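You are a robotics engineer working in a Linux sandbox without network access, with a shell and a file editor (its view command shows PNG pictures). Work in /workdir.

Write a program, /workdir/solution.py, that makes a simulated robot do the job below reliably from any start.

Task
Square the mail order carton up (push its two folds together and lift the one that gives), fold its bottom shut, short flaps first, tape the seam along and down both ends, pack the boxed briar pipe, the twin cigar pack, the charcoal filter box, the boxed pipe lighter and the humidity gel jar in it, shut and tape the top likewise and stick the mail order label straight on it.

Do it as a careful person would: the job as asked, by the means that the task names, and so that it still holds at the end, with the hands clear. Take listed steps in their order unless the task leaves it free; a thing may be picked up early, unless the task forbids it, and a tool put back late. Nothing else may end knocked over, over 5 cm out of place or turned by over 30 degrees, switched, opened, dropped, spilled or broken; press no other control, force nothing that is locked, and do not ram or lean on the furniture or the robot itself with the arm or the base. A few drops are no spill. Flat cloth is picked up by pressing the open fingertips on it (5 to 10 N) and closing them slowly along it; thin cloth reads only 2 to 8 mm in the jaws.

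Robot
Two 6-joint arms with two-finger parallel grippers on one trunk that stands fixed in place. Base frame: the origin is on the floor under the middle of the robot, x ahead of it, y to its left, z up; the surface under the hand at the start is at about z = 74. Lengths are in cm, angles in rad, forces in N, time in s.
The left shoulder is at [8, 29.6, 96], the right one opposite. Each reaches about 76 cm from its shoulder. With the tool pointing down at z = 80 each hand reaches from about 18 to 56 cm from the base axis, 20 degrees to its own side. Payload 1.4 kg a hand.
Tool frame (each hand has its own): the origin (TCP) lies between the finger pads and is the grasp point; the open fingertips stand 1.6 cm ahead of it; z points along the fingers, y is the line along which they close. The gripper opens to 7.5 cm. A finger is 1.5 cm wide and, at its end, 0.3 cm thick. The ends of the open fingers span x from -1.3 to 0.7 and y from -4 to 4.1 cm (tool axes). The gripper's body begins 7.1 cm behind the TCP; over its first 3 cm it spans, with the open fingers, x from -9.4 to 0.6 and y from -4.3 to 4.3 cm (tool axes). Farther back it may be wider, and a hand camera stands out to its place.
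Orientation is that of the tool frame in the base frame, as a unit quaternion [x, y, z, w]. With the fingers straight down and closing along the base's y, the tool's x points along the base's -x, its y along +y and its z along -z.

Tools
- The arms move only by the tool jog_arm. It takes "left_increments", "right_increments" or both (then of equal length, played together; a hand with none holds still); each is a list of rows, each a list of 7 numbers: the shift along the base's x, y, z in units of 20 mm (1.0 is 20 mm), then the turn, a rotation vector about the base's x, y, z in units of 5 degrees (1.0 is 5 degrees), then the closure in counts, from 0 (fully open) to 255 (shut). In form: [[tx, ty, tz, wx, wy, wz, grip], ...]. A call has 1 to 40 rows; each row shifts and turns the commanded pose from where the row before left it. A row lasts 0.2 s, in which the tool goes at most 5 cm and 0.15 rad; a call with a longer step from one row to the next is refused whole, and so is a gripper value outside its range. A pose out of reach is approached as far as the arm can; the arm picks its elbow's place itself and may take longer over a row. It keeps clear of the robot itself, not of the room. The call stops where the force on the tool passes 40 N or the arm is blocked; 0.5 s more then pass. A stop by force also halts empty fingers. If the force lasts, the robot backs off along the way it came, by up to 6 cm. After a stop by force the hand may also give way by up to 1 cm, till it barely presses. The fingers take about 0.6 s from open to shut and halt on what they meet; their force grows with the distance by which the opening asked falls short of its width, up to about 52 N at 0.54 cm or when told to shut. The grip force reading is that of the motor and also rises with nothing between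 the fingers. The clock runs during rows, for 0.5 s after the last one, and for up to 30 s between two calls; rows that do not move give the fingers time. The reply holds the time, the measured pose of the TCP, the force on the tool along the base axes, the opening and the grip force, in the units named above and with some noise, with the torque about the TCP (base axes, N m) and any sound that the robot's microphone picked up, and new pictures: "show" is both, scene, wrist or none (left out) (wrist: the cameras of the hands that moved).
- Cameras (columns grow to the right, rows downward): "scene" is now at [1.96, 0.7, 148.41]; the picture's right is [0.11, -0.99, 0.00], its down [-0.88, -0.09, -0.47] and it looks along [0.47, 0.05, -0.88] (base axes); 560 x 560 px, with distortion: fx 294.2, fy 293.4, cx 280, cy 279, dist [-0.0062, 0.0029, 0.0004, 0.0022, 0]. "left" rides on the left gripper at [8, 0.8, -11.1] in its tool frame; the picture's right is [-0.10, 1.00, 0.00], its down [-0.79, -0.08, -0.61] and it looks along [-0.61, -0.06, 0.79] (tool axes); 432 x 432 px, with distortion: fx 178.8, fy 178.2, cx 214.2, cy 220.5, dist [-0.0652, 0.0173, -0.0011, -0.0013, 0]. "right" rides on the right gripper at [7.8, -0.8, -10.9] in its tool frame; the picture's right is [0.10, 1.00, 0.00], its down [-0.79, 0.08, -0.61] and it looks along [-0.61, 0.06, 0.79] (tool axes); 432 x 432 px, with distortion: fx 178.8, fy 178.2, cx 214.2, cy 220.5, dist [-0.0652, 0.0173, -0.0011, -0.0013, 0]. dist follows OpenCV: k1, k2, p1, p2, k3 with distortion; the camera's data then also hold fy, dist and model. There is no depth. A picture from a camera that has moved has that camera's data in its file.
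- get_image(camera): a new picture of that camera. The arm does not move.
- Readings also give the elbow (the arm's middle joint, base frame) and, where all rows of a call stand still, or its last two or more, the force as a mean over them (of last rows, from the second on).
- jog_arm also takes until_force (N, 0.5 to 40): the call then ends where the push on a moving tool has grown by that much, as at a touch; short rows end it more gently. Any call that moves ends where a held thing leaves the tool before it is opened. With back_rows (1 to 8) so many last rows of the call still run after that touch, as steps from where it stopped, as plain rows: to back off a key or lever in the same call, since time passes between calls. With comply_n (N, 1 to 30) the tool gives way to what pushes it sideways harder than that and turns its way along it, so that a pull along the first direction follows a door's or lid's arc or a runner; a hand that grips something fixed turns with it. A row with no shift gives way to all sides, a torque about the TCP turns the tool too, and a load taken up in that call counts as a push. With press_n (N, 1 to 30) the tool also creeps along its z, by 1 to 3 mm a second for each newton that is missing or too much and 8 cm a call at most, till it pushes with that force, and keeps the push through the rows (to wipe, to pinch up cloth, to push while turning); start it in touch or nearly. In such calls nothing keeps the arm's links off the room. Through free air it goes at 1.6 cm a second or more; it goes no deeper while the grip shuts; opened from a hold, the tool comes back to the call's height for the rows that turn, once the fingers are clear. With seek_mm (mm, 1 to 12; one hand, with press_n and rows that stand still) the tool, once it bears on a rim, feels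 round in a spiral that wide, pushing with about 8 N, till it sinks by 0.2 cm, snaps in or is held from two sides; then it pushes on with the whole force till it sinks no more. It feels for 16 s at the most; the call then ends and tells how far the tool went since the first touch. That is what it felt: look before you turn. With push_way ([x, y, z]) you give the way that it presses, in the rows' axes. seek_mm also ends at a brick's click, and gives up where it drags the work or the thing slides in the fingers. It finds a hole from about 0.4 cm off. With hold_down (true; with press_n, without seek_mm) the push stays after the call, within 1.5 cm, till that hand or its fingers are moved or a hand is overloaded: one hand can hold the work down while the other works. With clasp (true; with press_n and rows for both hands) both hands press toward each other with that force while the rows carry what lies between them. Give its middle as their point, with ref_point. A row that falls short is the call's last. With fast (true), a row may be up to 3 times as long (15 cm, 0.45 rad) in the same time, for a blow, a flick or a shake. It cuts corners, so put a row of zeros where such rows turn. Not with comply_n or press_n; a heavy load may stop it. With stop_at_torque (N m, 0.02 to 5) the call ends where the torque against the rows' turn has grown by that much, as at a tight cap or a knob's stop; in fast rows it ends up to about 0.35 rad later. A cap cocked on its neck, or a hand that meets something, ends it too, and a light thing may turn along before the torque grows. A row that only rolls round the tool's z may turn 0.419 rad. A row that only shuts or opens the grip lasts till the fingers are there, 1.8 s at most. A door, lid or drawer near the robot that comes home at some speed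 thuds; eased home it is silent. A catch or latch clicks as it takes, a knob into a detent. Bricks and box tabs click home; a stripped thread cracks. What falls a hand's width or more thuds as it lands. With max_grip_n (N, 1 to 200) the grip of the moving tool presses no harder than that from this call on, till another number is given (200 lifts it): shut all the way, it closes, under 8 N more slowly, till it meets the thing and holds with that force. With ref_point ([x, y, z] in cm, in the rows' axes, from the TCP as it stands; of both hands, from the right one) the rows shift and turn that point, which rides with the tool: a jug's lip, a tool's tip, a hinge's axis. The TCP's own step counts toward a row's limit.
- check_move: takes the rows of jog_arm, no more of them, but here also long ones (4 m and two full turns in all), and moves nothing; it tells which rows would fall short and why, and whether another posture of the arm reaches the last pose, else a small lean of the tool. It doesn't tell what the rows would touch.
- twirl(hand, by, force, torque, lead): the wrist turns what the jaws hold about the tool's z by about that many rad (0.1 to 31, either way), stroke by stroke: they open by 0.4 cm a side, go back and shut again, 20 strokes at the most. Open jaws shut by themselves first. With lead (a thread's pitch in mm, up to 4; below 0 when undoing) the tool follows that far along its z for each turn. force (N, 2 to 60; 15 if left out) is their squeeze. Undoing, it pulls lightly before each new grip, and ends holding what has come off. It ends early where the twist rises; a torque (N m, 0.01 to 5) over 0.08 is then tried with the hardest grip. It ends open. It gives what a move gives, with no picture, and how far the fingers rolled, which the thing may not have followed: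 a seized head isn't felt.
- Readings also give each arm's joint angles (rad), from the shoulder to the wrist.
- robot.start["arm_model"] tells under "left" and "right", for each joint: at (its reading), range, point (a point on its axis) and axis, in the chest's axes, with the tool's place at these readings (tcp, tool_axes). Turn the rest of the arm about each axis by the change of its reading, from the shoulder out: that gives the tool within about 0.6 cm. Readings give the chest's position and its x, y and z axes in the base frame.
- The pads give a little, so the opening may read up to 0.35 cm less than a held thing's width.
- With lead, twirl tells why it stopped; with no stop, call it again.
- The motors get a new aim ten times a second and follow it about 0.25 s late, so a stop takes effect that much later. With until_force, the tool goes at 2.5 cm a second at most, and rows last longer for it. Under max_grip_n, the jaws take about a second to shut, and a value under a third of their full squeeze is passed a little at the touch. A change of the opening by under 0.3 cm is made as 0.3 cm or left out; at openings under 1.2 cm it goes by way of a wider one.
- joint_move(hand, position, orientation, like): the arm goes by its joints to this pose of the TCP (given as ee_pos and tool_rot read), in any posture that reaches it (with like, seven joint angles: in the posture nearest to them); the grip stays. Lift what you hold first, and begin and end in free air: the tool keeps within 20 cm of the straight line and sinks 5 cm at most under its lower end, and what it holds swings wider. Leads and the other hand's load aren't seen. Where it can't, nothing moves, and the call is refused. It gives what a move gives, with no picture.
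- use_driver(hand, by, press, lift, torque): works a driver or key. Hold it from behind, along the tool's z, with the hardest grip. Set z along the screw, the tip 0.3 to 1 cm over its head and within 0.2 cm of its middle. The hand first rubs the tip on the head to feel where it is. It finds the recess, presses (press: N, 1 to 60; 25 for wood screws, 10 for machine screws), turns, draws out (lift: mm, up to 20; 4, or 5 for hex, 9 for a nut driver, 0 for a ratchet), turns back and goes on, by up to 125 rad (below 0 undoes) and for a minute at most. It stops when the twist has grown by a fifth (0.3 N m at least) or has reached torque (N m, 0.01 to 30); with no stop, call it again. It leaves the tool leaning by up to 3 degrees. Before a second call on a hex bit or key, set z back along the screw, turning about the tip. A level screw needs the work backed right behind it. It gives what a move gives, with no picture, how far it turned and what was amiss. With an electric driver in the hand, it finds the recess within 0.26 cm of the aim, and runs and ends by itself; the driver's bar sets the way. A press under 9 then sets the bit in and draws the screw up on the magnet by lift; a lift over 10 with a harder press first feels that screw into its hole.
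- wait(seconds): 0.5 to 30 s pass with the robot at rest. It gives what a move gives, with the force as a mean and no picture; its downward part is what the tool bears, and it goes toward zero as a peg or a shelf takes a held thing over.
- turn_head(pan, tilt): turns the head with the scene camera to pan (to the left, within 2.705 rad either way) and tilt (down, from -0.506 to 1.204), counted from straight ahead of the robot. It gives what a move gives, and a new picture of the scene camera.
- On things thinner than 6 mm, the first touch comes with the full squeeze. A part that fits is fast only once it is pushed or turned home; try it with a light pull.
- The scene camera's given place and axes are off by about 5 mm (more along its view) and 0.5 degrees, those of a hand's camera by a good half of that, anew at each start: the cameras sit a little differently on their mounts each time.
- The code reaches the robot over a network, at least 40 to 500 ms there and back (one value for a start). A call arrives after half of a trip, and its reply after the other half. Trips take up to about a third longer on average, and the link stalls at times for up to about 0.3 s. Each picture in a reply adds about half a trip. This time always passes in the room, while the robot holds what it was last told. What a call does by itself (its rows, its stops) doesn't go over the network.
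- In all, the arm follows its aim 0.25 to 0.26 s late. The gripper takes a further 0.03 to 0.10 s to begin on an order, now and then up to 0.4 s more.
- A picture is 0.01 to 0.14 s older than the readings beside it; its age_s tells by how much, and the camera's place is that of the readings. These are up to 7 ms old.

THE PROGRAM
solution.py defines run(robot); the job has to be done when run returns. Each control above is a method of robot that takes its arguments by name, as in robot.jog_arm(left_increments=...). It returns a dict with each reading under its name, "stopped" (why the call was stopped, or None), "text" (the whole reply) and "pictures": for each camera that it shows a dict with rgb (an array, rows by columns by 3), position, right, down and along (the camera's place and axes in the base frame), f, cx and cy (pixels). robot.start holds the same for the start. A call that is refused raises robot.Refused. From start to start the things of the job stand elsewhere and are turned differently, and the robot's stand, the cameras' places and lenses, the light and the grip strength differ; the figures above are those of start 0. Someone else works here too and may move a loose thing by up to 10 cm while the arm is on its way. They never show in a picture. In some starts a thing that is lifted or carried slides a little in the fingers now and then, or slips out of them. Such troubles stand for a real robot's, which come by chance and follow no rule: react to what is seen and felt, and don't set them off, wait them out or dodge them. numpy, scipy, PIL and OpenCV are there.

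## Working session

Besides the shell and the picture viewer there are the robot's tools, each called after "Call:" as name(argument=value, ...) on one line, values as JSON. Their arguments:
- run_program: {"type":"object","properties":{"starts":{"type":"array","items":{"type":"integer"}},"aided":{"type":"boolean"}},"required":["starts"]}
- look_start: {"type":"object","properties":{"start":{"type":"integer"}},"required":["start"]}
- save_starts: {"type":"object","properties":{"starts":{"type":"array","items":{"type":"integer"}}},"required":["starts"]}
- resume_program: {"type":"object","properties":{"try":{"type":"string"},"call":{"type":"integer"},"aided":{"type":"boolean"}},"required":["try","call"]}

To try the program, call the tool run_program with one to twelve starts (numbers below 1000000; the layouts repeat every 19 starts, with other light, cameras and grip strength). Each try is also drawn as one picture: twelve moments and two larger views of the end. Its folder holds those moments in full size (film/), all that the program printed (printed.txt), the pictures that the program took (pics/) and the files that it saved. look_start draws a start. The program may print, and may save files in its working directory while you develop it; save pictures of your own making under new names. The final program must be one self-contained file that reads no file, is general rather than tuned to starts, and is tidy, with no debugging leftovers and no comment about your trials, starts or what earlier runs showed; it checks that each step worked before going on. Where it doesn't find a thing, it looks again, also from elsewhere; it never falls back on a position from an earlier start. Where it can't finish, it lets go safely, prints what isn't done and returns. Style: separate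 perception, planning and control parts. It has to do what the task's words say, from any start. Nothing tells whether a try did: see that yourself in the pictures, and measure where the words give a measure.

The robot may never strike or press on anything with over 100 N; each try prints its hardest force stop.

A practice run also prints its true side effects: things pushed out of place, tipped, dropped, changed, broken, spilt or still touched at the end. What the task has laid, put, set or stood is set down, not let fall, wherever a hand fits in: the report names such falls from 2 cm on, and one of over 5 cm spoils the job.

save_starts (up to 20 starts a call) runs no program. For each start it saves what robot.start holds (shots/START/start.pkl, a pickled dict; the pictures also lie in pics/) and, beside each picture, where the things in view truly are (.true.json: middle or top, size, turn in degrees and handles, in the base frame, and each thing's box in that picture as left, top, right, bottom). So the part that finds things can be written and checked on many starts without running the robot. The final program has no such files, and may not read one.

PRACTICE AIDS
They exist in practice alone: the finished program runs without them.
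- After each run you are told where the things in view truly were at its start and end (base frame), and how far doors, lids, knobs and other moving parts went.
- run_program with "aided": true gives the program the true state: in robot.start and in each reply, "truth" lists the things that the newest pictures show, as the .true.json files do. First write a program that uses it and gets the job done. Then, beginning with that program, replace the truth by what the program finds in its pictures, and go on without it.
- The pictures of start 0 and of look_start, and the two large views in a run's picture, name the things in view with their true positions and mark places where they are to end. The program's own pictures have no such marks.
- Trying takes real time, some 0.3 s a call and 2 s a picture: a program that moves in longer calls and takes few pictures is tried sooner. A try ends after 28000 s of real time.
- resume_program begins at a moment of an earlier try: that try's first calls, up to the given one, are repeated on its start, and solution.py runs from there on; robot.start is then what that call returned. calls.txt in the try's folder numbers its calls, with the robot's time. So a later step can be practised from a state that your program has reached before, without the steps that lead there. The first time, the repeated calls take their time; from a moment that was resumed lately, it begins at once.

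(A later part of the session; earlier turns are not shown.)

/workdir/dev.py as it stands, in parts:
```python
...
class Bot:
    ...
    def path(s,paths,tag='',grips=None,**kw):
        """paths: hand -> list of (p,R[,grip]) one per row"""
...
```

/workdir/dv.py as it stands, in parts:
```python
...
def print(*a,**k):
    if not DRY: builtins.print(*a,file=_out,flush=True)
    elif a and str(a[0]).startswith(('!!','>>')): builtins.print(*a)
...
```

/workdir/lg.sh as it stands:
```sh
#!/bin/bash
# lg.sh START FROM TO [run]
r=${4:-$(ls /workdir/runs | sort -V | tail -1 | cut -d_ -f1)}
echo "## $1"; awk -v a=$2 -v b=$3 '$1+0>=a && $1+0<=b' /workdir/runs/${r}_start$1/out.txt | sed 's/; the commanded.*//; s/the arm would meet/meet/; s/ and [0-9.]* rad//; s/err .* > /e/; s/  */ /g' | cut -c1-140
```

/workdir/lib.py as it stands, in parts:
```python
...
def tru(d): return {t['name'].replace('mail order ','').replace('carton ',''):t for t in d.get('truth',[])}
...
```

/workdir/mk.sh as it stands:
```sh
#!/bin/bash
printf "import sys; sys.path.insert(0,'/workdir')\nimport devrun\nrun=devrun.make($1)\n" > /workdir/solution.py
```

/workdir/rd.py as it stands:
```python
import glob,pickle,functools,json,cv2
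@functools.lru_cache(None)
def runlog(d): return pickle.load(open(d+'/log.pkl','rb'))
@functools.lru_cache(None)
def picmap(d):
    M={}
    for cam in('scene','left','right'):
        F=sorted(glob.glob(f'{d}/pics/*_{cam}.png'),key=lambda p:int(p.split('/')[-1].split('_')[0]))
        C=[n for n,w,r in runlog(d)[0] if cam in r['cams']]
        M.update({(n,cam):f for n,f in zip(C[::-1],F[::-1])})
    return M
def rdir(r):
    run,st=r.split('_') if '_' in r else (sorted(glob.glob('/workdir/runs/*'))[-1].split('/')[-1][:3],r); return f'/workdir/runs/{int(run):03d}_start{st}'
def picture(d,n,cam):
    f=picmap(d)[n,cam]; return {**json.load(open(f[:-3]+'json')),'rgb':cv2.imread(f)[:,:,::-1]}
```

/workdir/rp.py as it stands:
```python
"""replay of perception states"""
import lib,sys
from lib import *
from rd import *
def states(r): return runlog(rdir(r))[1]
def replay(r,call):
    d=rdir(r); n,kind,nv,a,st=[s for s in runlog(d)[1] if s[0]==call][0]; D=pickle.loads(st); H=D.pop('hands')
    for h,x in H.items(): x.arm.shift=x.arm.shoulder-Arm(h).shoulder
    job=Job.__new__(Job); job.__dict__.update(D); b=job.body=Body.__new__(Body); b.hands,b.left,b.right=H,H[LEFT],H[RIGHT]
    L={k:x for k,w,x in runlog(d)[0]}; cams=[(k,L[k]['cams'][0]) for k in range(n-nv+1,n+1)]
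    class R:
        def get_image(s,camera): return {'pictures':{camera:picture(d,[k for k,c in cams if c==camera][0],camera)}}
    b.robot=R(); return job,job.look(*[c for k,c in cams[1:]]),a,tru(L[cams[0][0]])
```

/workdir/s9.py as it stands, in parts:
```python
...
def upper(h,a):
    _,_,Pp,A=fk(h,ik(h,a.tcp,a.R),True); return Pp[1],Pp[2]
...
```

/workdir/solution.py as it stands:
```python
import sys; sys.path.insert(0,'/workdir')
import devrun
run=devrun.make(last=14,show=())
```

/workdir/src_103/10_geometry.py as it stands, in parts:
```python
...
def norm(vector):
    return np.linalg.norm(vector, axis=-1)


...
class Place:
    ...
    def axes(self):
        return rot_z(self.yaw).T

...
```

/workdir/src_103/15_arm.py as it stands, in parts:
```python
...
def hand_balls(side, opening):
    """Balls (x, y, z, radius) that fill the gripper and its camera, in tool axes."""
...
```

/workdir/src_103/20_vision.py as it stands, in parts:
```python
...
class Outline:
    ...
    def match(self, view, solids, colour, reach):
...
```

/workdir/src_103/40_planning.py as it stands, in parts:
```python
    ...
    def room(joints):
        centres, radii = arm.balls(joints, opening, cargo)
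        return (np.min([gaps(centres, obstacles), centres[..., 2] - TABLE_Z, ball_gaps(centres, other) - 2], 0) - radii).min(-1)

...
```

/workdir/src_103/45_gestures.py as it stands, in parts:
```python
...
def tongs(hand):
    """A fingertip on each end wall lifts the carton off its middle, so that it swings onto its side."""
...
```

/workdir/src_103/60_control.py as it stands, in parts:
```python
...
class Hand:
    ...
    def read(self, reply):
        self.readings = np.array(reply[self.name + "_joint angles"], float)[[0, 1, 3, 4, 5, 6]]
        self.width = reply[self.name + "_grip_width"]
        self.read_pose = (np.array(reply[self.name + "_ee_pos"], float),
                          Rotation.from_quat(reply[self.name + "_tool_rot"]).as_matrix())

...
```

View /workdir/v/a.png

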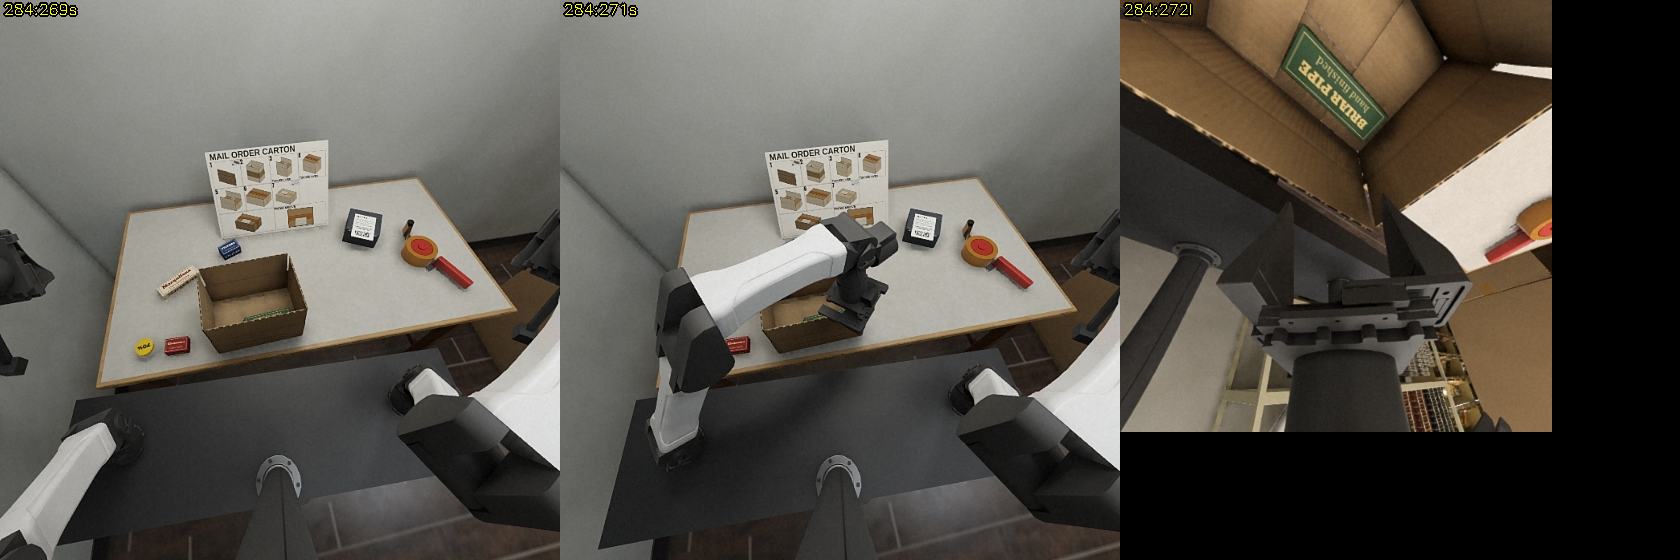

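```bash
cd /workdir; ./lg.sh 291 280 331 103; ./lg.sh 293 140 213 103
```

```text
## 291
283 set_down341/put176 R(-0.0,-0.2,0.4) 
284 set_down341/put177 R(-0.1,-0.0,-0.3) 
285 set_down341/put178 R(0.1,-0.2,0.2) 
286 set_down341/put181 
287 set_down341/put182 R(-0.8,0.9,-0.1)w6.46 
288 set_down341/put183 R(-0.2,0.3,-0.8) 
290 SEE 1 (44.2,-11.6,64.4) s89 [89 90 89 90] e(0.0,0.1,0.1)0.1
291 ===== 5 turn the carton over
291 plan lay_down380 l 0.0 0 0 18 27
292 plan lay_down380 r 0.2 60 0 -18 20
294 SEE 1 (44.0,-11.6,64.9) s89 [89 90 89 90] e(-0.1,0.1,0.1)0.2
295 lay_down382 L(0.5,0.4,-0.4) R(-0.6,0.2,-0.3) 
296 lay_down385 L(0.5,0.3,-0.1) R(-1.1,0.7,-0.1) 
297 lay_down386 L(-0.0,0.0,-0.2) R(-0.1,0.1,-0.3) 
300 SEE 1 (59.5,3.1,27.2) s89L [ 0 1 -2 -2] e(8.5,4.1,-0.4)14.3
300 plan stand_up151 r 0.1 35 -35 92
302 SEE 1 (59.5,3.1,27.1) s89L [ 1 1 -2 -2] e(4.6,2.0,1.0)14.3
303 stand_up152 R(-0.2,-0.1,-0.0) 
304 stand_up153 R(0.0,0.0,0.6)w1.74 
305 stand_up154 R(-0.1,-0.2,0.3)w0.00 
305 PRINT Trouble: the flap is not in the fingers.
306 attempt36/let_go236 L(-0.1,0.2,0.1) 
307 attempt36/back_off247 R(0.0,0.1,-0.4) 
309 SEE 1 (65.2,6.9,38.2) s88L [ 0 3 -3 -1] e(7.5,5.4,-0.4)14.1
309 plan stand_up151 r 1.0 28 -25 88
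311 SEE 1 (65.3,7.0,38.5) s87L [-2 3 -3 -2] e(4.3,2.6,1.0)14.2
312 stand_up152 R(-0.1,-0.2,-0.0) 
313 stand_up153 R(0.0,-0.1,0.7)w1.36 
314 stand_up154 R(-0.1,-0.1,0.2)w0.00 
314 PRINT Trouble: the flap is not in the fingers.
315 attempt36/let_go236 L(-0.0,0.2,-0.0) 
316 attempt36/back_off247 R(0.1,0.1,-0.3) 
318 SEE 1 (65.6,14.0,53.8) s87L [ 0 4 -2 -4] e(6.2,6.9,-0.4)14.2
318 plan stand_up151 r 2.2 20 -25 88
320 SEE 1 (65.5,14.1,53.9) s87L [ 0 4 -2 -3] e(3.6,3.4,1.0)14.2
321 stand_up152 R(-0.2,-0.3,-0.2) 
322 stand_up153 R(0.1,-0.3,0.6)w1.31 
323 stand_up154 R(-0.1,-0.0,0.4)w0.00 
323 PRINT Trouble: the flap is not in the fingers.
324 attempt36/let_go236 L(-0.1,0.3,0.0) R(-0.0,-0.1,-1.0) 
325 attempt36/back_off247 R(-0.1,0.0,-0.6) 
328 SEE 1 (66.0,18.7,64.1) s86L [ 0 5 -3 -3] e(4.9,7.7,-0.4)14.0
328 plan stand_up151 r 15.6 20 -25 88
328 PRINT Trouble: the right hand cannot get at the carton.
329 attempt36/let_go236 L(-0.1,0.3,-0.1) R(-0.4,-0.2,-0.0) 
330 SEE 1 (66.0,18.7,64.1) s86L [ 0 5 -2 -3] e(4.9,7.7,-0.4)14.0
330 plan stand_up151 r 15.7 20 -25 88
330 PRINT Trouble: the right hand cannot get at the carton.
331 attempt36/let_go236 L(-0.1,0.2,0.0) R(-0.4,-0.1,-0.2) 
331 END TROUBLE the right hand cannot get at the carton
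## 293
140 stand_up171/release221 R(0.1,-0.0,-0.1) 
142 SEE 1 (38.3,-7.8,0.1) s63 [-2 6 -4 0] e(-0.3,-0.0,0.1)0.3
142 plan fold_left_216 r 0.0 20 -45 92
144 SEE 1 (38.3,-7.8,0.2) s63 [-5 9 -4 -1] e(-0.3,-0.1,0.1)0.4
145 fold_left_216/pinch212 R(0.1,-0.0,0.0) 
146 fold_left_216/pinch213 R(0.1,-0.0,0.1)w0.25 
146 plan push_flap191 l 0.0 8 0
148 SEE 1 (37.8,-7.7,-0.4) s63 [-6 9 -3 0] e(-0.3,-0.0,0.1)0.3
149 push_flap192 L(0.4,-0.1,0.0) lt-1 
150 push_flap195 L(0.5,-0.5,0.5) R(-0.1,0.5,0.1) W83 lb9 
151 push_flap195 L(0.4,0.1,0.2) W86 lb21 
152 push_flap195 L(0.4,0.9,0.7) lb27 
153 push_flap195 L(0.8,0.2,0.2)w0.00 lb53 
154 push_flap195 L(1.7,0.2,0.3) lb80 
155 push_flap195 L(2.1,0.1,1.2) R(-0.4,-0.1,0.0) lb105 
156 push_flap195 L(0.5,-0.9,1.3) R(-0.2,-0.1,0.0) lb129 
157 push_flap195 L(0.0,0.0,0.6) lb136 
158 push_flap201 L(0.1,-0.1,0.1) lb92 
159 glide179 R(-0.4,0.4,0.4) lb83 fb5 
160 SEE 1 (39.0,-14.1,4.1) s88 [ 2 -6 1 74] e(-0.4,0.5,-0.4)0.9
160 plan hold_near_227 l 0.0 -82
162 SEE 1 (39.2,-14.5,4.4) s87 [ 1 -3 1 74] e(-0.3,0.2,-0.4)0.7
163 hold_near_227/pinch212 L(0.1,-0.0,-0.1) 
164 hold_near_227/pinch213 L(0.2,-0.1,-0.0)w0.25 nb4 
165 fold_right231/release220 R(-0.2,0.3,0.4)w3.96 fb0 
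166 fold_right231/release221 R(0.1,0.2,-0.1) 
166 plan push_flap191 r 0.1 8 -30
168 SEE 1 (39.2,-14.7,4.3) s87 [ 0 -1 -1 74] e(-0.2,0.1,-0.3)0.6
169 push_flap192 R(-0.0,0.1,0.0) 
170 push_flap195 R(-0.2,0.8,0.3) lb74 
171 push_flap195 R(0.6,-0.8,0.4) W93 
172 push_flap195 L(0.9,0.1,-0.0) R(1.9,-2.3,1.3) fb-3 
173 push_flap195 
174 push_flap195 
175 push_flap195 L(1.4,0.4,-0.2) R(3.3,-3.5,2.9) 
176 push_flap195 
177 push_flap195 
178 push_flap201 L(0.7,0.3,0.2) R(1.3,-3.3,-1.1) fb-7 
178 PRINT Trouble: a flap did not fold.
179 attempt36/let_go236 L(0.2,0.0,-0.1) R(0.2,-0.3,-0.1) rb3 fb-2 
180 attempt36/back_off247 R(0.1,0.1,-0.0) W88 
181 attempt36/release220 L(0.2,-0.1,-0.1)w3.06 nb1 
182 attempt36/release221 L(0.1,-0.0,0.2) 
185 SEE 1 (43.4,-12.2,-11.0) s87 [ 1 1 -2 73] e(-0.2,0.0,0.1)0.3
185 plan hold_near_227 l 2.3 -82
187 SEE 1 (43.4,-12.2,-11.2) s87 [ 1 1 -2 73] e(-0.2,0.0,0.1)0.3
188 hold_near_227/pinch212 L(0.3,-0.1,0.2) 
189 hold_near_227/pinch213 L(0.4,-0.2,0.1)w0.25 
189 plan push_flap191 r 0.0 8 -15
191 SEE 1 (43.6,-12.3,-10.8) s88 [ 1 1 -3 72] e(-0.2,0.1,-0.0)0.3
192 push_flap192 R(-0.0,0.2,0.0) 
193 push_flap195 L(0.3,-0.2,0.1) R(-0.1,1.0,0.2) 
194 push_flap195 R(-0.2,0.5,0.1) W93 rb12 
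195 push_flap195 R(-0.3,-1.4,-0.8) 
196 push_flap195 L(0.9,0.3,0.1) R(-0.2,-2.9,-1.1) rb15 
197 push_flap195 L(1.1,0.6,0.1) R(0.5,-4.0,-0.4) rb19 
198 push_flap195 L(1.2,0.8,0.0) R(1.2,-4.2,1.7) rb34 
199 push_flap195 L(1.5,0.7,-0.0) R(2.3,-2.7,4.5) rb40 ft-7 
200 push_flap201 L(0.6,0.0,0.0) R(-0.0,0.0,-0.3) W88 rb17 
200 plan fold_near_238 r 0.0 -10
201 fold_near_238/go100 R(-0.2,0.0,0.0) ft-1 
202 SEE 1 (44.3,-11.8,-9.4) s88 [ 0 73 -2 73] e(-0.2,0.0,-0.0)0.3
203 fold_near_239 R(-1.5,-0.3,-2.4) lb113 
204 fold_near_240 L(3.1,-0.6,5.0)w0.74 R(-0.3,-1.1,-2.2) lb119 nt12 
205 fold_near_242 L(3.4,-0.5,5.1) R(-0.1,0.1,0.2) lb73 
205 PRINT Trouble: the near bottom flap did not fold.
206 attempt36/let_go236 L(0.7,-0.4,1.5)w0.27 
207 attempt36/back_off247 R(0.0,0.1,-0.2) 
208 attempt36/release220 L(0.2,-0.1,0.4)w3.08 
209 attempt36/release221 L(0.2,0.0,0.2) 
210 attempt36/go100 L(0.2,0.0,0.2) nt1 
212 SEE 1 (47.1,-10.8,-23.1) s87 [ 0 72 -2 73] e(-0.2,0.1,0.1)0.2
212 plan hold_near_227 l 112.4 -82
212 PRINT Trouble: the left hand cannot get at the carton.
213 attempt36/let_go236 L(0.1,0.1,0.0) 
```

```bash
cd /workdir; export OMP_NUM_THREADS=1; python3 m.py 130,130,430,400 1.6 4 103_291:290,294,300,309 103_293:168,185,202,212
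```

```text
(864, 1920, 3)
```

View /workdir/v/a.png

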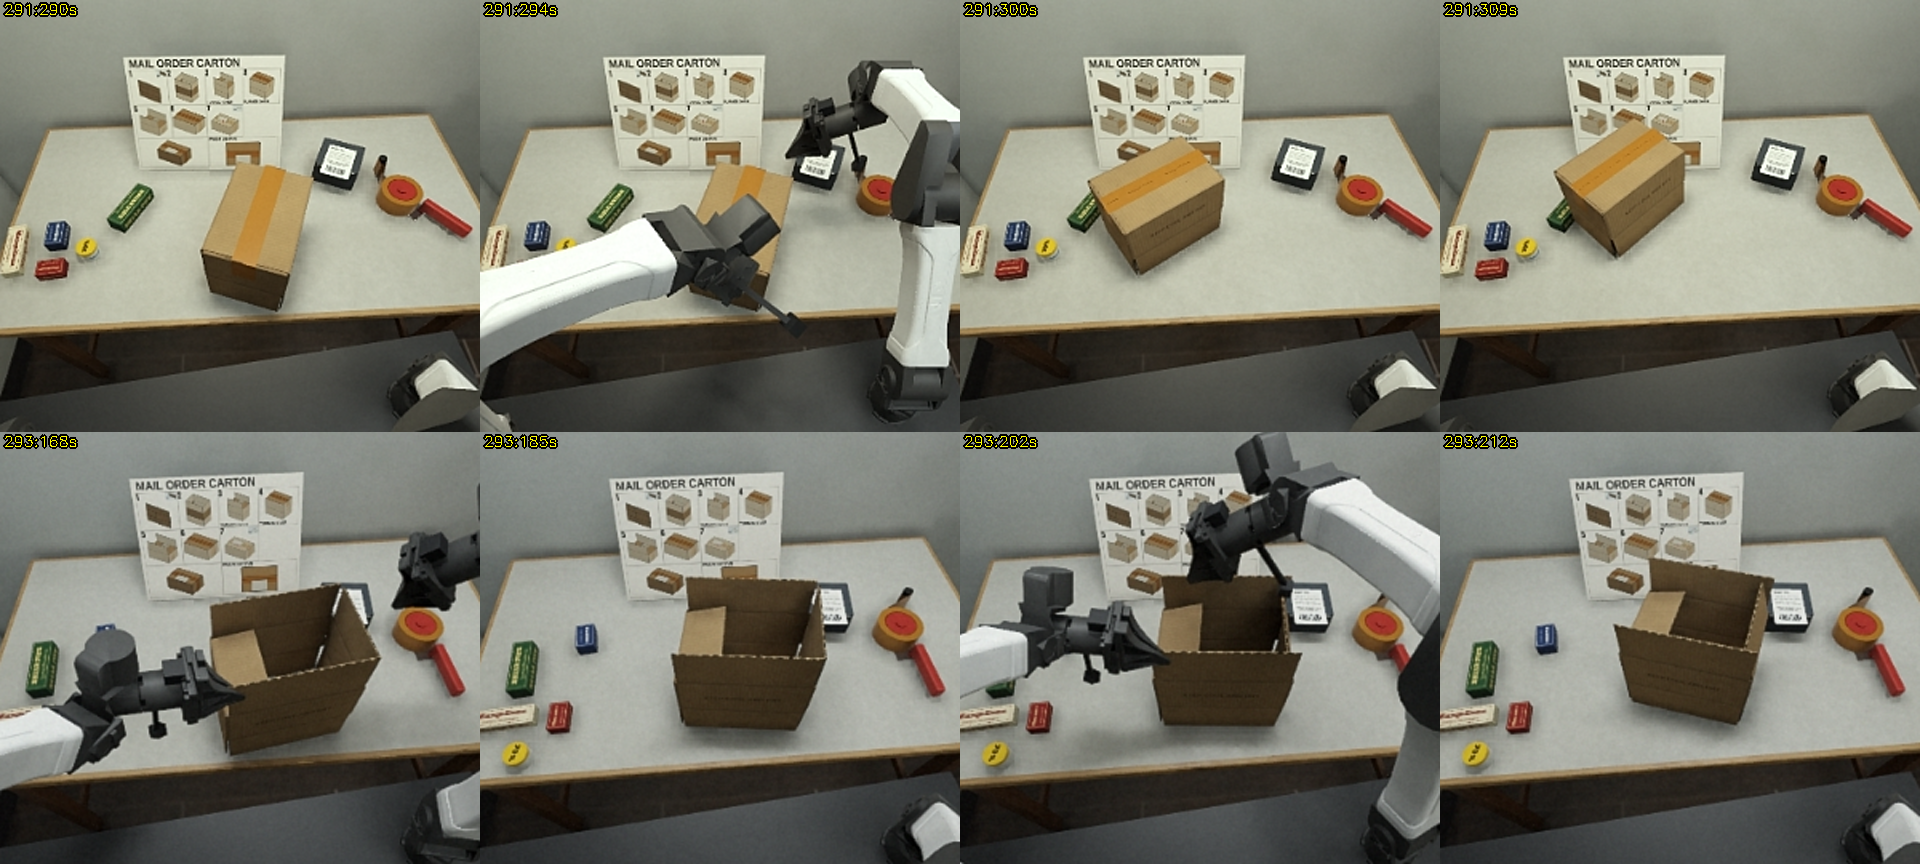

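```bash
cd /workdir; export OMP_NUM_THREADS=1; cat rd.py; cat > trf.py <<'E'
"""right short flap: angles before the push, and the lag"""
import sys,re,glob,os
from rp import *
out=[]
for d in sorted(glob.glob('runs/*')):
    if d[5:8] not in sys.argv[1].split(',') or not os.path.exists(d+'/log.pkl'): continue
    log=runlog(d)[0]; L={n:x for n,w,x in log}; lines=open(d+'/out.txt').read().split('\n'); stage=0
    for i,l in enumerate(lines):
        m=re.search(r'===== (\d+)',l)
        if m: stage=int(m[1])
        m=re.match(r'(\d+)\s+plan push_flap\d+ r \S+ (8|16|24) (\S+)',l)
        if not m: continue
        rows=[]
        for k in lines[i+1:]:
            if ' plan ' in k or 'PRINT' in k: break
            rows.append(k)
        see=[r for r in rows if 'SEE' in r]
        if not see: continue
        n=int(see[0].split()[0]); T=tru(L[n]); end='bottom' if stage==3 else 'top'
        nm=('front','back') if stage==3 else ('back','front')
        g=lambda k:T[k]['now'] if k in T else np.nan
        P=[r for r in rows if 'push_flap' in r][1:-1]
        lag=[-float(x[1]) for r in P for x in [re.search(r'R\([^,]*,([^,]*),',r)] if x]
        W=[x for r in P for x in re.findall(r' W(\d+)',r)]
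        seen=re.search(r'\[(.*?)\]',see[0])[1].split()
        out.append((max(lag),f"{d[5:8]}_{d[-3:]} {n} {end[0]} near {g(f'{nm[0]} {end} flap'):.1f} far {g(f'{nm[1]} {end} flap'):.1f} W {g('left wall'):.1f} seen {seen[0]},{seen[2]} st {m[2]},{m[3]} n{len(P)} lag {max(lag):.1f} {','.join(W)}"))
out.sort(reverse=True); print(len(out))
for x in out[:22]+out[22::7]: print(x[1])
E
python3 trf.py 091,094,101,102,103
```

```text
import glob,pickle,functools,json,cv2
@functools.lru_cache(None)
def runlog(d): return pickle.load(open(d+'/log.pkl','rb'))
@functools.lru_cache(None)
def picmap(d):
    M={}
    for cam in('scene','left','right'):
        F=sorted(glob.glob(f'{d}/pics/*_{cam}.png'),key=lambda p:int(p.split('/')[-1].split('_')[0]))
        C=[n for n,w,r in runlog(d)[0] if cam in r['cams']]
        M.update({(n,cam):f for n,f in zip(C[::-1],F[::-1])})
    return M
def rdir(r):
    run,st=r.split('_') if '_' in r else (sorted(glob.glob('/workdir/runs/*'))[-1].split('/')[-1][:3],r); return f'/workdir/runs/{int(run):03d}_start{st}'
def picture(d,n,cam):
    f=picmap(d)[n,cam]; return {**json.load(open(f[:-3]+'json')),'rgb':cv2.imread(f)[:,:,::-1]}
115
103_293 191 b near 1.3 far -2.4 W 88.0 seen 1,-3 st 8,-15 n7 lag 4.2 93
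103_293 168 b near 2.6 far 0.2 W 88.0 seen 0,-1 st 8,-30 n8 lag 3.5 93
103_283 448 t near 0.5 far nan W 88.0 seen -1,0 st 8,-30 n7 lag 0.9 
102_279 116 b near 0.1 far -0.1 W 87.7 seen 0,0 st 8,-15 n7 lag 0.9 92,88
101_259 144 b near 0.6 far 0.8 W 87.7 seen 0,1 st 8,-15 n7 lag 0.9 92,88
094_240 372 t near 0.8 far -0.8 W 87.9 seen -1,-1 st 8,-15 n7 lag 0.9 
091_228 145 b near -0.1 far 0.6 W 87.7 seen -1,1 st 8,-15 n8 lag 0.9 92,88
103_281 393 t near 0.2 far 1.3 W 88.8 seen -1,0 st 8,-15 n7 lag 0.8 
102_277 372 t near 1.0 far 1.4 W 88.3 seen 0,2 st 8,-15 n7 lag 0.8 
102_267 384 t near -0.1 far nan W 87.9 seen -1,0 st 8,-15 n8 lag 0.8 
101_260 121 b near 0.6 far 1.2 W 87.8 seen -1,1 st 8,-15 n7 lag 0.8 92,88
101_259 368 t near 0.9 far 0.8 W 88.2 seen 0,0 st 8,-15 n7 lag 0.8 
101_258 372 t near 0.3 far 1.4 W 88.4 seen 0,1 st 8,-15 n7 lag 0.8 
094_250 337 t near 0.6 far 1.1 W 89.5 seen 0,1 st 8,-15 n7 lag 0.8 
094_243 400 t near 0.0 far 1.3 W 88.7 seen -1,0 st 8,-15 n7 lag 0.8 
094_241 101 b near -0.2 far 0.6 W 87.7 seen -1,0 st 8,-15 n8 lag 0.8 92,88
103_284 361 t near 0.9 far 1.3 W 88.8 seen -1,1 st 8,-15 n7 lag 0.7 
102_270 167 b near 0.6 far 1.2 W 87.7 seen 0,0 st 8,-30 n7 lag 0.7 92,88
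102_269 346 t near 1.0 far nan W 89.6 seen 1,1 st 8,-15 n7 lag 0.7 
102_268 150 b near 0.0 far -0.1 W 87.7 seen -4,-1 st 8,-30 n7 lag 0.7 92,88
102_266 153 b near -0.1 far 1.2 W 87.7 seen -1,1 st 8,-15 n8 lag 0.7 92,88
101_257 494 t near 0.8 far 1.3 W 88.7 seen 0,0 st 8,-15 n7 lag 0.7 
101_253 435 t near 0.8 far 1.2 W 89.3 seen 0,1 st 8,-15 n7 lag 0.7 
091_224 433 t near -0.0 far 1.3 W 89.2 seen 0,0 st 8,-15 n7 lag 0.7 
103_287 400 t near -1.1 far nan W 88.9 seen -1,-8 st 8,-15 n7 lag 0.6 
102_273 169 b near 0.8 far 0.4 W 87.8 seen 0,-1 st 8,-30 n7 lag 0.6 92,88
101_252 152 b near 0.4 far 0.2 W 87.7 seen 0,-2 st 8,-30 n7 lag 0.6 92,88
091_229 382 t near 0.5 far nan W 88.0 seen 0,0 st 8,-15 n7 lag 0.6 
103_283 218 b near 0.1 far 1.0 W 87.7 seen 0,0 st 8,-30 n7 lag 0.5 92,88
101_263 177 b near 0.7 far 0.6 W 87.8 seen 0,0 st 8,-30 n8 lag 0.5 92,88
094_250 98 b near 0.9 far 0.7 W 87.9 seen 0,0 st 8,-30 n7 lag 0.5 92,88
091_225 163 b near -0.1 far 0.6 W 87.7 seen 0,0 st 8,-30 n7 lag 0.5 92,88
102_267 163 b near -0.2 far 0.5 W 87.7 seen 0,0 st 8,-30 n8 lag 0.4 92,88
094_248 382 t near 0.0 far 1.0 W 87.9 seen -1,0 st 8,-15 n7 lag 0.4 
102_275 142 b near -0.3 far 1.2 W 87.7 seen 0,0 st 8,-30 n8 lag 0.3 92,88
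094_244 448 t near 0.3 far 1.0 W 89.6 seen 0,0 st 8,-15 n7 lag 0.2 
```

```bash
cd /workdir; for d in runs/09[14]_start* runs/10[123]_start*; do echo "${d:5:3}_${d: -3} $(grep -h "plan lay_down" $d/out.txt | cut -d' ' -f6- | tr '\n' ' ') $(grep -h "^[0-9]* lay_down" $d/out.txt | head -2 | cut -d' ' -f3-4 | tr '\n' ' ')"; done | sort -k10,10n -k13,13n | cut -c1-150 | tail -32; ls runs/103_start291/ck5* runs/103_start293/ck3* runs/103_start284/ck7*
```

```text
103_285 l 0.0 0 0 0 27 r 0.1 45 0 0 27  L(0.5,-0.1,-0.4) R(-0.1,0.6,-0.1) L(0.0,-0.2,0.1) R(-0.1,0.6,0.5) 
091_221 l 0.0 0 180 0 27 r 0.2 60 0 0 20  L(0.5,0.1,-0.1) R(-0.4,0.2,-0.5) L(0.5,-0.3,0.7) R(0.2,0.6,1.2) 
103_291 l 0.0 0 0 18 27 r 0.2 60 0 -18 20  L(0.5,0.4,-0.4) R(-0.6,0.2,-0.3) L(0.5,0.3,-0.1) R(-1.1,0.7,-0.1) 
091_223 l 0.0 0 0 0 27 r 0.1 60 0 0 27  L(0.4,-0.3,-0.1) R(-0.2,0.2,-0.1) L(-0.1,-0.3,0.1) R(-0.3,0.5,0.8) 
091_230 l 0.0 0 0 0 27 r 0.1 60 0 0 27  L(0.4,-0.2,0.1) R(-0.3,0.3,-0.4) L(0.3,-0.3,0.3) R(0.3,0.5,0.8) 
091_233 l 0.0 0 0 0 27 r 0.1 60 0 0 27  L(0.4,-0.1,0.2) R(-0.0,0.2,-0.3) L(0.1,-0.1,0.3) R(-0.0,0.7,0.8) 
094_240 l 0.0 0 180 0 27 r 0.1 60 0 0 27  L(0.5,-0.3,-0.1) R(-0.2,0.3,-0.3) L(0.6,-0.4,0.7) R(0.1,0.5,0.6) 
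094_242 l 0.0 0 0 18 27 r 0.1 60 0 0 27  L(0.4,-0.2,-0.1) R(-0.2,0.3,-0.5) L(0.3,0.0,0.1) R(-0.1,0.8,0.7) 
094_246 l 0.1 0 180 -18 27 r 0.2 60 0 0 27  L(0.5,-0.3,-0.0) R(-0.1,0.1,-0.1) L(-0.0,-0.6,0.6) R(0.3,0.3,0.9) 
094_247 l 0.0 0 0 18 27 r 0.1 60 0 0 27  L(0.6,-0.2,-0.3) R(-0.0,0.1,-0.1) L(0.4,-0.2,0.1) R(0.1,0.5,0.7) 
094_249 l 0.0 0 0 0 27 r 0.1 60 0 0 27  L(0.4,-0.1,-0.1) R(-0.3,0.3,-0.4) L(0.2,-0.1,0.1) R(-0.0,0.6,0.8) 
094_250 l 0.0 0 0 18 27 r 0.2 60 0 0 27  L(0.7,-0.3,-0.5) R(-0.2,0.0,-0.2) L(0.2,-0.2,-0.2) R(-0.2,0.6,0.8) 
101_252 l 0.0 0 0 0 27 r 0.1 60 0 0 27  L(0.3,-0.1,-0.1) R(-0.2,0.4,-0.4) L(0.2,0.1,0.2) R(-0.1,0.8,0.5) 
101_253 l 0.0 0 0 18 27 r 0.1 60 0 0 27  L(0.3,-0.1,-0.5) R(-0.3,0.2,-0.4) L(0.6,-0.0,0.2) R(-0.2,0.5,0.8) 
101_254 l 0.0 0 0 18 27 r 0.1 60 0 0 27  L(0.7,0.1,-0.3) R(-0.4,0.3,-0.1) L(0.4,-0.1,-0.1) R(-0.4,0.6,0.8) 
101_255 l 0.0 0 0 18 27 r 0.1 60 0 0 27  L(0.4,0.2,-0.3) R(-0.4,0.4,-0.1) L(0.7,0.0,0.0) R(-0.1,0.5,0.7) 
101_256 l 0.0 0 0 18 27 r 0.1 60 0 0 27  L(0.7,0.1,-0.1) R(-0.4,0.4,-0.1) L(0.7,-0.0,0.2) R(-0.1,0.7,0.4) 
101_257 l 0.0 0 0 0 27 r 0.1 60 0 0 27  L(0.7,-0.1,-0.3) R(-0.3,0.3,0.1) L(0.5,-0.3,0.3) R(-0.0,0.5,0.7) 
101_258 l 0.0 0 0 18 27 r 0.1 60 0 0 27  L(0.5,-0.3,0.1) R(-0.1,0.3,-0.3) L(0.3,-0.0,-0.1) R(-0.4,0.5,0.3) 
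101_259 l 0.0 0 180 0 27 r 0.1 60 0 0 27  L(0.5,-0.1,-0.2) R(-0.3,0.3,-0.2) L(0.5,-0.4,0.7) R(0.1,0.5,0.7) 
101_261 l 0.0 0 0 0 27 r 0.1 60 0 0 27  L(0.6,-0.3,-0.1) R(-0.1,0.4,-0.5) L(0.1,-0.3,0.1) R(-0.1,0.7,0.4) 
101_263 l 0.0 0 0 18 27 r 0.1 60 0 0 27  L(0.6,0.3,-0.5) R(-0.3,0.3,0.1) L(0.8,-0.1,0.2) R(-0.1,0.4,0.7) 
102_268 l 0.0 0 0 0 27 r 0.1 60 0 0 27  L(0.3,-0.3,-0.3) R(-0.4,0.3,-0.2) L(0.1,-0.3,0.2) R(0.3,0.4,0.8) 
102_269 l 0.0 0 0 18 27 r 0.1 60 0 0 27  L(0.6,-0.1,0.0) R(-0.4,0.2,-0.4) L(0.2,-0.2,0.3) R(-0.3,0.5,0.8) 
102_270 l 0.0 0 180 0 27 r 0.1 60 0 0 27  L(0.5,-0.0,-0.0) R(-0.4,0.2,-0.1) L(0.6,-0.2,0.4) R(-0.1,0.5,0.8) 
102_273 l 0.0 0 0 18 27 r 0.1 60 0 0 27  L(0.7,-0.1,-0.3) R(-0.2,0.2,-0.1) L(0.4,0.1,-0.3) R(-0.3,0.7,0.8) 
102_275 l 0.0 0 0 18 27 r 0.1 60 0 0 27  L(0.6,-0.2,0.1) R(-0.2,0.2,-0.1) L(0.3,-0.1,0.2) R(-0.2,0.5,0.6) 
103_280 l 0.0 0 0 0 27 r 0.1 60 0 0 27  L(0.7,-0.0,-0.0) R(0.0,0.4,-0.2) L(0.2,-0.2,0.0) R(0.0,0.6,0.6) 
103_281 l 0.0 0 0 0 27 r 0.1 60 0 0 27  L(0.4,-0.3,-0.1) R(-0.2,0.2,-0.1) L(0.2,-0.4,0.3) R(0.1,0.5,0.6) 
103_284 l 0.0 0 0 18 27 r 0.1 60 0 0 27  L(0.6,0.1,-0.3) R(-0.2,0.3,-0.2) L(0.4,0.1,0.1) R(-0.1,0.5,0.6) 
103_287 l 0.0 0 0 0 27 r 0.1 60 0 0 27  L(0.5,-0.4,-0.0) R(-0.2,0.4,-0.4) L(0.1,-0.2,0.1) R(0.1,0.6,0.7) 
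103_296 l 0.0 0 0 18 27 r 0.1 60 0 0 27  L(0.5,-0.1,0.1) R(-0.2,0.3,-0.2) L(0.7,-0.0,0.5) R(-0.1,0.5,0.5) 
runs/103_start284/ck7_256.pkl
runs/103_start291/ck5_291.pkl
runs/103_start293/ck3_131.pkl
```

```bash
cd /workdir; export OMP_NUM_THREADS=1; cat > t.py <<'E'
from rp import *
import re,os,collections
used=collections.Counter()
for f in glob.glob('runs/09[14]_start*/out.txt')+glob.glob('runs/10[123]_start*/out.txt'):
    for m in re.finditer(r'plan lay_down\d+ (.) \S+ (.*)',open(f).read()): used[m[1],m[2].strip()]+=1
for h in SIDE:
    g=tongs(h); B=hand_balls(SIDE[h],0.0); B=B[B[:,2]<0]
    for k,s in enumerate(g.styles):
        a=g.ways[k]['lift'][0]; P=a.tcp+B[:,:3]@a.axes.T; room=SIDE[h]*P[:,1]-LENGTH/2-BOARD-B[:,3]
        key=h[0],' '.join(map(str,s.values()))
        if used[key] or (s['lean']>=45 and h==RIGHT and not s['flip']): print(key,used[key],round(room.min(),2),B[room.argmin()])
# norms of misses in flap pushes
M=collections.defaultdict(list)
for f in sorted(glob.glob('runs/09[14]_start*/out.txt')+glob.glob('runs/10[123]_start*/out.txt')):
    lines=open(f).read().split('\n')
    for i,l in enumerate(lines):
        m=re.match(r'(\d+)\s+plan push_flap\d+ (.) \S+ (\S+) (\S+)',l)
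        if not m: continue
        kind=m[2]+('s' if m[3] in('8','16','24') else 'far'); rows=[]; bad=False
        for k in lines[i+1:]:
            if 'PRINT' in k: bad=True
            if ' plan ' in k or 'PRINT' in k: break
            if 'push_flap' in k: rows.append(k)
        N=[norm(np.array(eval(x[1]))) for r in rows[1:-1] for x in [re.search(m[2].upper()+r'(\(.*?\))',r)] if x]
        if N: M[kind].append((round(float(max(N)),1),round(float(N[-1]),1),bad,f[5:8]+f[14:17],m[1]))
for k,v in M.items(): print(k,len(v),sorted(v)[::-1][:9])
E
python3 t.py
```

```text
('l', '0 0 0 27') 20 0.44 [ 0.18 -0.47 -0.8   0.47]
('l', '0 0 18 27') 33 -1.58 [-8.5 -3.3 -8.1  1.1]
('l', '0 180 0 27') 4 0.44 [ 0.18  0.47 -0.8   0.47]
('l', '0 180 -18 27') 1 -1.58 [-8.5  3.3 -8.1  1.1]
('r', '45 0 0 27') 11 -0.58 [-0.3  3.3 -8.1  1.1]
('r', '45 0 0 20') 15 -1.53 [-0.3  3.3 -8.1  1.1]
('r', '45 0 18 27') 0 -1.46 [  8.1  -0.8 -12.1   2. ]
('r', '45 0 18 20') 0 -2.0 [  8.1  -0.8 -12.1   2. ]
('r', '45 0 -18 27') 0 -0.85 [-0.3  3.3 -8.1  1.1]
('r', '45 0 -18 20') 1 -2.21 [-8.5  3.3 -8.1  1.1]
('r', '60 0 0 27') 29 -1.47 [-0.3  3.3 -8.1  1.1]
('r', '60 0 0 20') 1 -2.2 [-0.3  3.3 -8.1  1.1]
('r', '60 0 18 27') 0 -3.32 [  8.1  -0.8 -12.1   2. ]
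('r', '60 0 18 20') 0 -3.4 [  8.1  -0.8 -12.1   2. ]
('r', '60 0 -18 27') 0 -1.82 [-0.3  3.3 -8.1  1.1]
('r', '60 0 -18 20') 1 -2.52 [-8.5  3.3 -8.1  1.1]
ls 127 [(7.4, 7.4, True, '102276', '222'), (6.7, 6.7, True, '101262', '120'), (6.3, 6.3, True, '102276', '190'), (6.1, 1.3, False, '091233', '136'), (5.7, 1.2, False, '101252', '125'), (5.3, 5.3, True, '102264', '507'), (5.3, 5.2, True, '102264', '414'), (5.1, 5.1, True, '102264', '460'), (5.0, 1.1, False, '091224', '172')]
rs 115 [(5.7, 5.7, False, '103293', '189'), (5.6, 5.6, True, '103293', '166'), (1.5, 1.5, False, '103295', '460'), (1.4, 1.4, False, '094242', '378'), (1.2, 1.2, False, '101261', '375'), (1.1, 1.1, False, '103283', '446'), (1.1, 1.1, False, '101252', '390'), (1.1, 1.1, False, '094243', '398'), (1.1, 1.1, False, '094240', '370')]
rfar 113 [(3.3, 1.7, False, '091228', '399'), (3.0, 1.6, False, '094250', '353'), (3.0, 1.5, False, '101258', '388'), (2.9, 1.8, False, '103280', '401'), (2.8, 1.1, False, '103294', '373'), (2.8, 1.1, False, '103281', '409'), (2.8, 1.1, False, '102270', '404'), (2.8, 1.0, False, '101259', '384'), (2.8, 0.9, False, '101256', '369')]
```

```bash
cd /workdir; ./mk.sh "last=5,resume=('103_start291',5),show=(5,),once=(5,)"
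```

```text
(no output)
```

Call:
resume_program(try="103_start291", call=291, aided=true)

```text
start 291: the program ran to its end; ended at 780 s after 15 calls; force stops 0; side effects: none; picture: runs/104_start291/film.png
truly, at the start (base frame, cm): mail order carton middle [47.5, -6.1, 74.2], turned -66.0 degrees; boxed briar pipe middle [71.6, 19.8, 75.9], turned 85.0 degrees; mail order carton inside top [43.4, -7.9, 82.8], turned -66.0 degrees; twin cigar pack middle [68.7, -0.6, 75.3], turned 82.0 degrees; charcoal filter box middle [52.1, 18.3, 75.7], turned -137.0 degrees; boxed pipe lighter middle [41.7, 35.7, 75.4], turned 104.0 degrees; humidity gel jar middle [51.3, 30.2, 75.9], turned -9.0 degrees; mail order label middle [66.1, -38.1, 81.5], turned -120.0 degrees; mail order carton left bottom flap middle [37.6, -6.0, 74.9], turned to 0.0 degrees (shut 90.0, open 0.0); mail order carton front bottom flap middle [38.9, -9.8, 74.2], turned to 0.0 degrees (shut 90.0, open 0.0); mail order carton back bottom flap middle [45.7, -25.4, 75.2], turned to 0.0 degrees (shut 90.0, open 0.0); mail order carton left wall middle [45.9, -2.4, 74.9], turned to 2.0 degrees (shut 90.0, open 0.0); mail order carton back wall middle [54.3, -21.6, 75.2], turned to 178.0 degrees (shut 90.0, open 0.0); mail order carton left top flap middle [54.1, 1.2, 74.9], turned to 0.0 degrees (shut 90.0, open 0.0); mail order carton front top flap middle [56.1, -2.3, 74.2], turned to 0.0 degrees (shut 90.0, open 0.0); mail order carton back top flap middle [62.9, -17.9, 75.2], turned to 0.0 degrees (shut 90.0, open 0.0)
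truly, at the end (base frame, cm): mail order carton middle [54.1, -1.9, 87.6], turned -50.0 degrees; boxed briar pipe middle [63.6, 20.0, 75.9], turned 143.0 degrees; mail order carton inside top [60.8, 3.7, 92.1], turned -50.0 degrees; twin cigar pack middle [54.4, 48.7, 75.3], turned -177.0 degrees; charcoal filter box middle [57.0, 38.6, 75.7], turned 180.0 degrees; boxed pipe lighter middle [47.4, 38.8, 75.4], turned 90.0 degrees; humidity gel jar middle [51.3, 30.2, 75.9], turned -9.0 degrees; mail order carton front bottom flap middle [57.4, 0.9, 92.7], turned to 90.2 degrees (shut 90.0, open 0.0); mail order carton right bottom flap middle [66.3, -2.8, 92.3], turned to 89.9 degrees (shut 90.0, open 0.0); mail order carton back bottom flap middle [64.3, 6.3, 92.8], turned to 89.1 degrees (shut 90.0, open 0.0); mail order carton left bottom flap middle [55.4, 9.9, 92.3], turned to 89.9 degrees (shut 90.0, open 0.0); mail order carton right wall middle [69.0, -6.1, 87.6], turned to 89.1 degrees (shut 90.0, open 0.0); mail order carton back wall middle [67.6, 9.1, 87.6], turned to 90.9 degrees (shut 90.0, open 0.0); mail order carton left wall middle [52.7, 13.3, 87.6], turned to 89.1 degrees (shut 90.0, open 0.0); mail order carton front top flap middle [54.2, -1.9, 78.3], turned to 0.8 degrees (shut 90.0, open 0.0); mail order carton back top flap middle [67.5, 9.1, 78.3], turned to 0.9 degrees (shut 90.0, open 0.0)
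truly, parts that move: mail order carton left bottom flap turns from 90 (shut) to 0 (open) degrees: 0 at the start, 0 to 137.1 on the way, 89.9 at the end; mail order carton front bottom flap turns from 90 (shut) to 0 (open) degrees: 0 at the start, 0 to 90.3 on the way, 90.2 at the end; mail order carton back bottom flap turns from 90 (shut) to 0 (open) degrees: 0 at the start, -6 to 89.2 on the way, 89.1 at the end; mail order carton left wall turns from 90 (shut) to 0 (open) degrees: 2 at the start, 2 to 109.4 on the way, 89.1 at the end; mail order carton back wall turns from 90 (shut) to 0 (open) degrees: 178 at the start, 70.6 to 178 on the way, 90.9 at the end; mail order carton left top flap turns from 90 (shut) to 0 (open) degrees: 0 at the start, -1.2 to 0.1 on the way, -1.2 at the end; mail order carton front top flap turns from 90 (shut) to 0 (open) degrees: 0 at the start, -1.2 to 3.7 on the way, 0.8 at the end; mail order carton back top flap turns from 90 (shut) to 0 (open) degrees: 0 at the start, -1.5 to 3.2 on the way, 0.9 at the end
```

```bash
cd /workdir; export OMP_NUM_THREADS=1; python3 m.py 170,130,430,380 2.2 3 104_291:295-297; cat > t.py <<'E'
from rp import *
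for n,w,x in runlog(rdir('104_291'))[0]:
    if 294<=n<=297:
        T=tru(x); print(n,w,x.get('left_ee_pos'),x.get('right_ee_pos'),x.get('left_force'),x.get('right_force'),{k:t['centre'] for k,t in T.items() if k=='carton' or 'wall' in k or 'front' in k})
E
python3 t.py
```

```text
(550, 1716, 3)
294 lay_down380/look37 None None None None {'carton': [40.3, -19.5, 87.6], 'left wall': [32.7, -6.3, 87.6], 'front bottom flap': [42.2, -15.6, 92.7], 'back wall': [48.0, -3.9, 87.6], 'front top flap': [40.4, -19.5, 78.3]}
295 lay_down382 [29.77, -10.21, 96.37] [52.79, -23.23, 95.94] [-7.7, 1.9, -2.3] [8.0, -3.9, -1.7] {'carton': [40.1, -19.0, 94.8], 'left wall': [32.9, -5.5, 94.4], 'front bottom flap': [41.9, -15.1, 99.8], 'front top flap': [40.3, -19.0, 85.4], 'back wall': [48.2, -3.7, 94.8]}
296 lay_down385 [43.79, 10.35, 89.79] [54.97, -13.67, 88.26] [-9.3, 9.6, 0.4] [0.0, -11.0, 0.9] {'carton': [47.3, -2.8, 88.3], 'left wall': [49.4, 12.4, 87.9], 'front bottom flap': [51.3, -0.7, 93.2], 'front top flap': [47.1, -3.0, 79.0], 'back wall': [62.9, 4.8, 87.8]}
297 lay_down386 [41.37, 13.57, 95.2] [58.01, -17.61, 93.36] [-3.2, -0.2, -2.9] [0.5, 1.3, -2.6] {'carton': [47.3, -2.9, 87.6], 'left wall': [49.3, 12.2, 87.6], 'front bottom flap': [51.2, -0.9, 92.7], 'back wall': [62.9, 4.8, 87.6], 'front top flap': [47.4, -2.9, 78.3]}
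```

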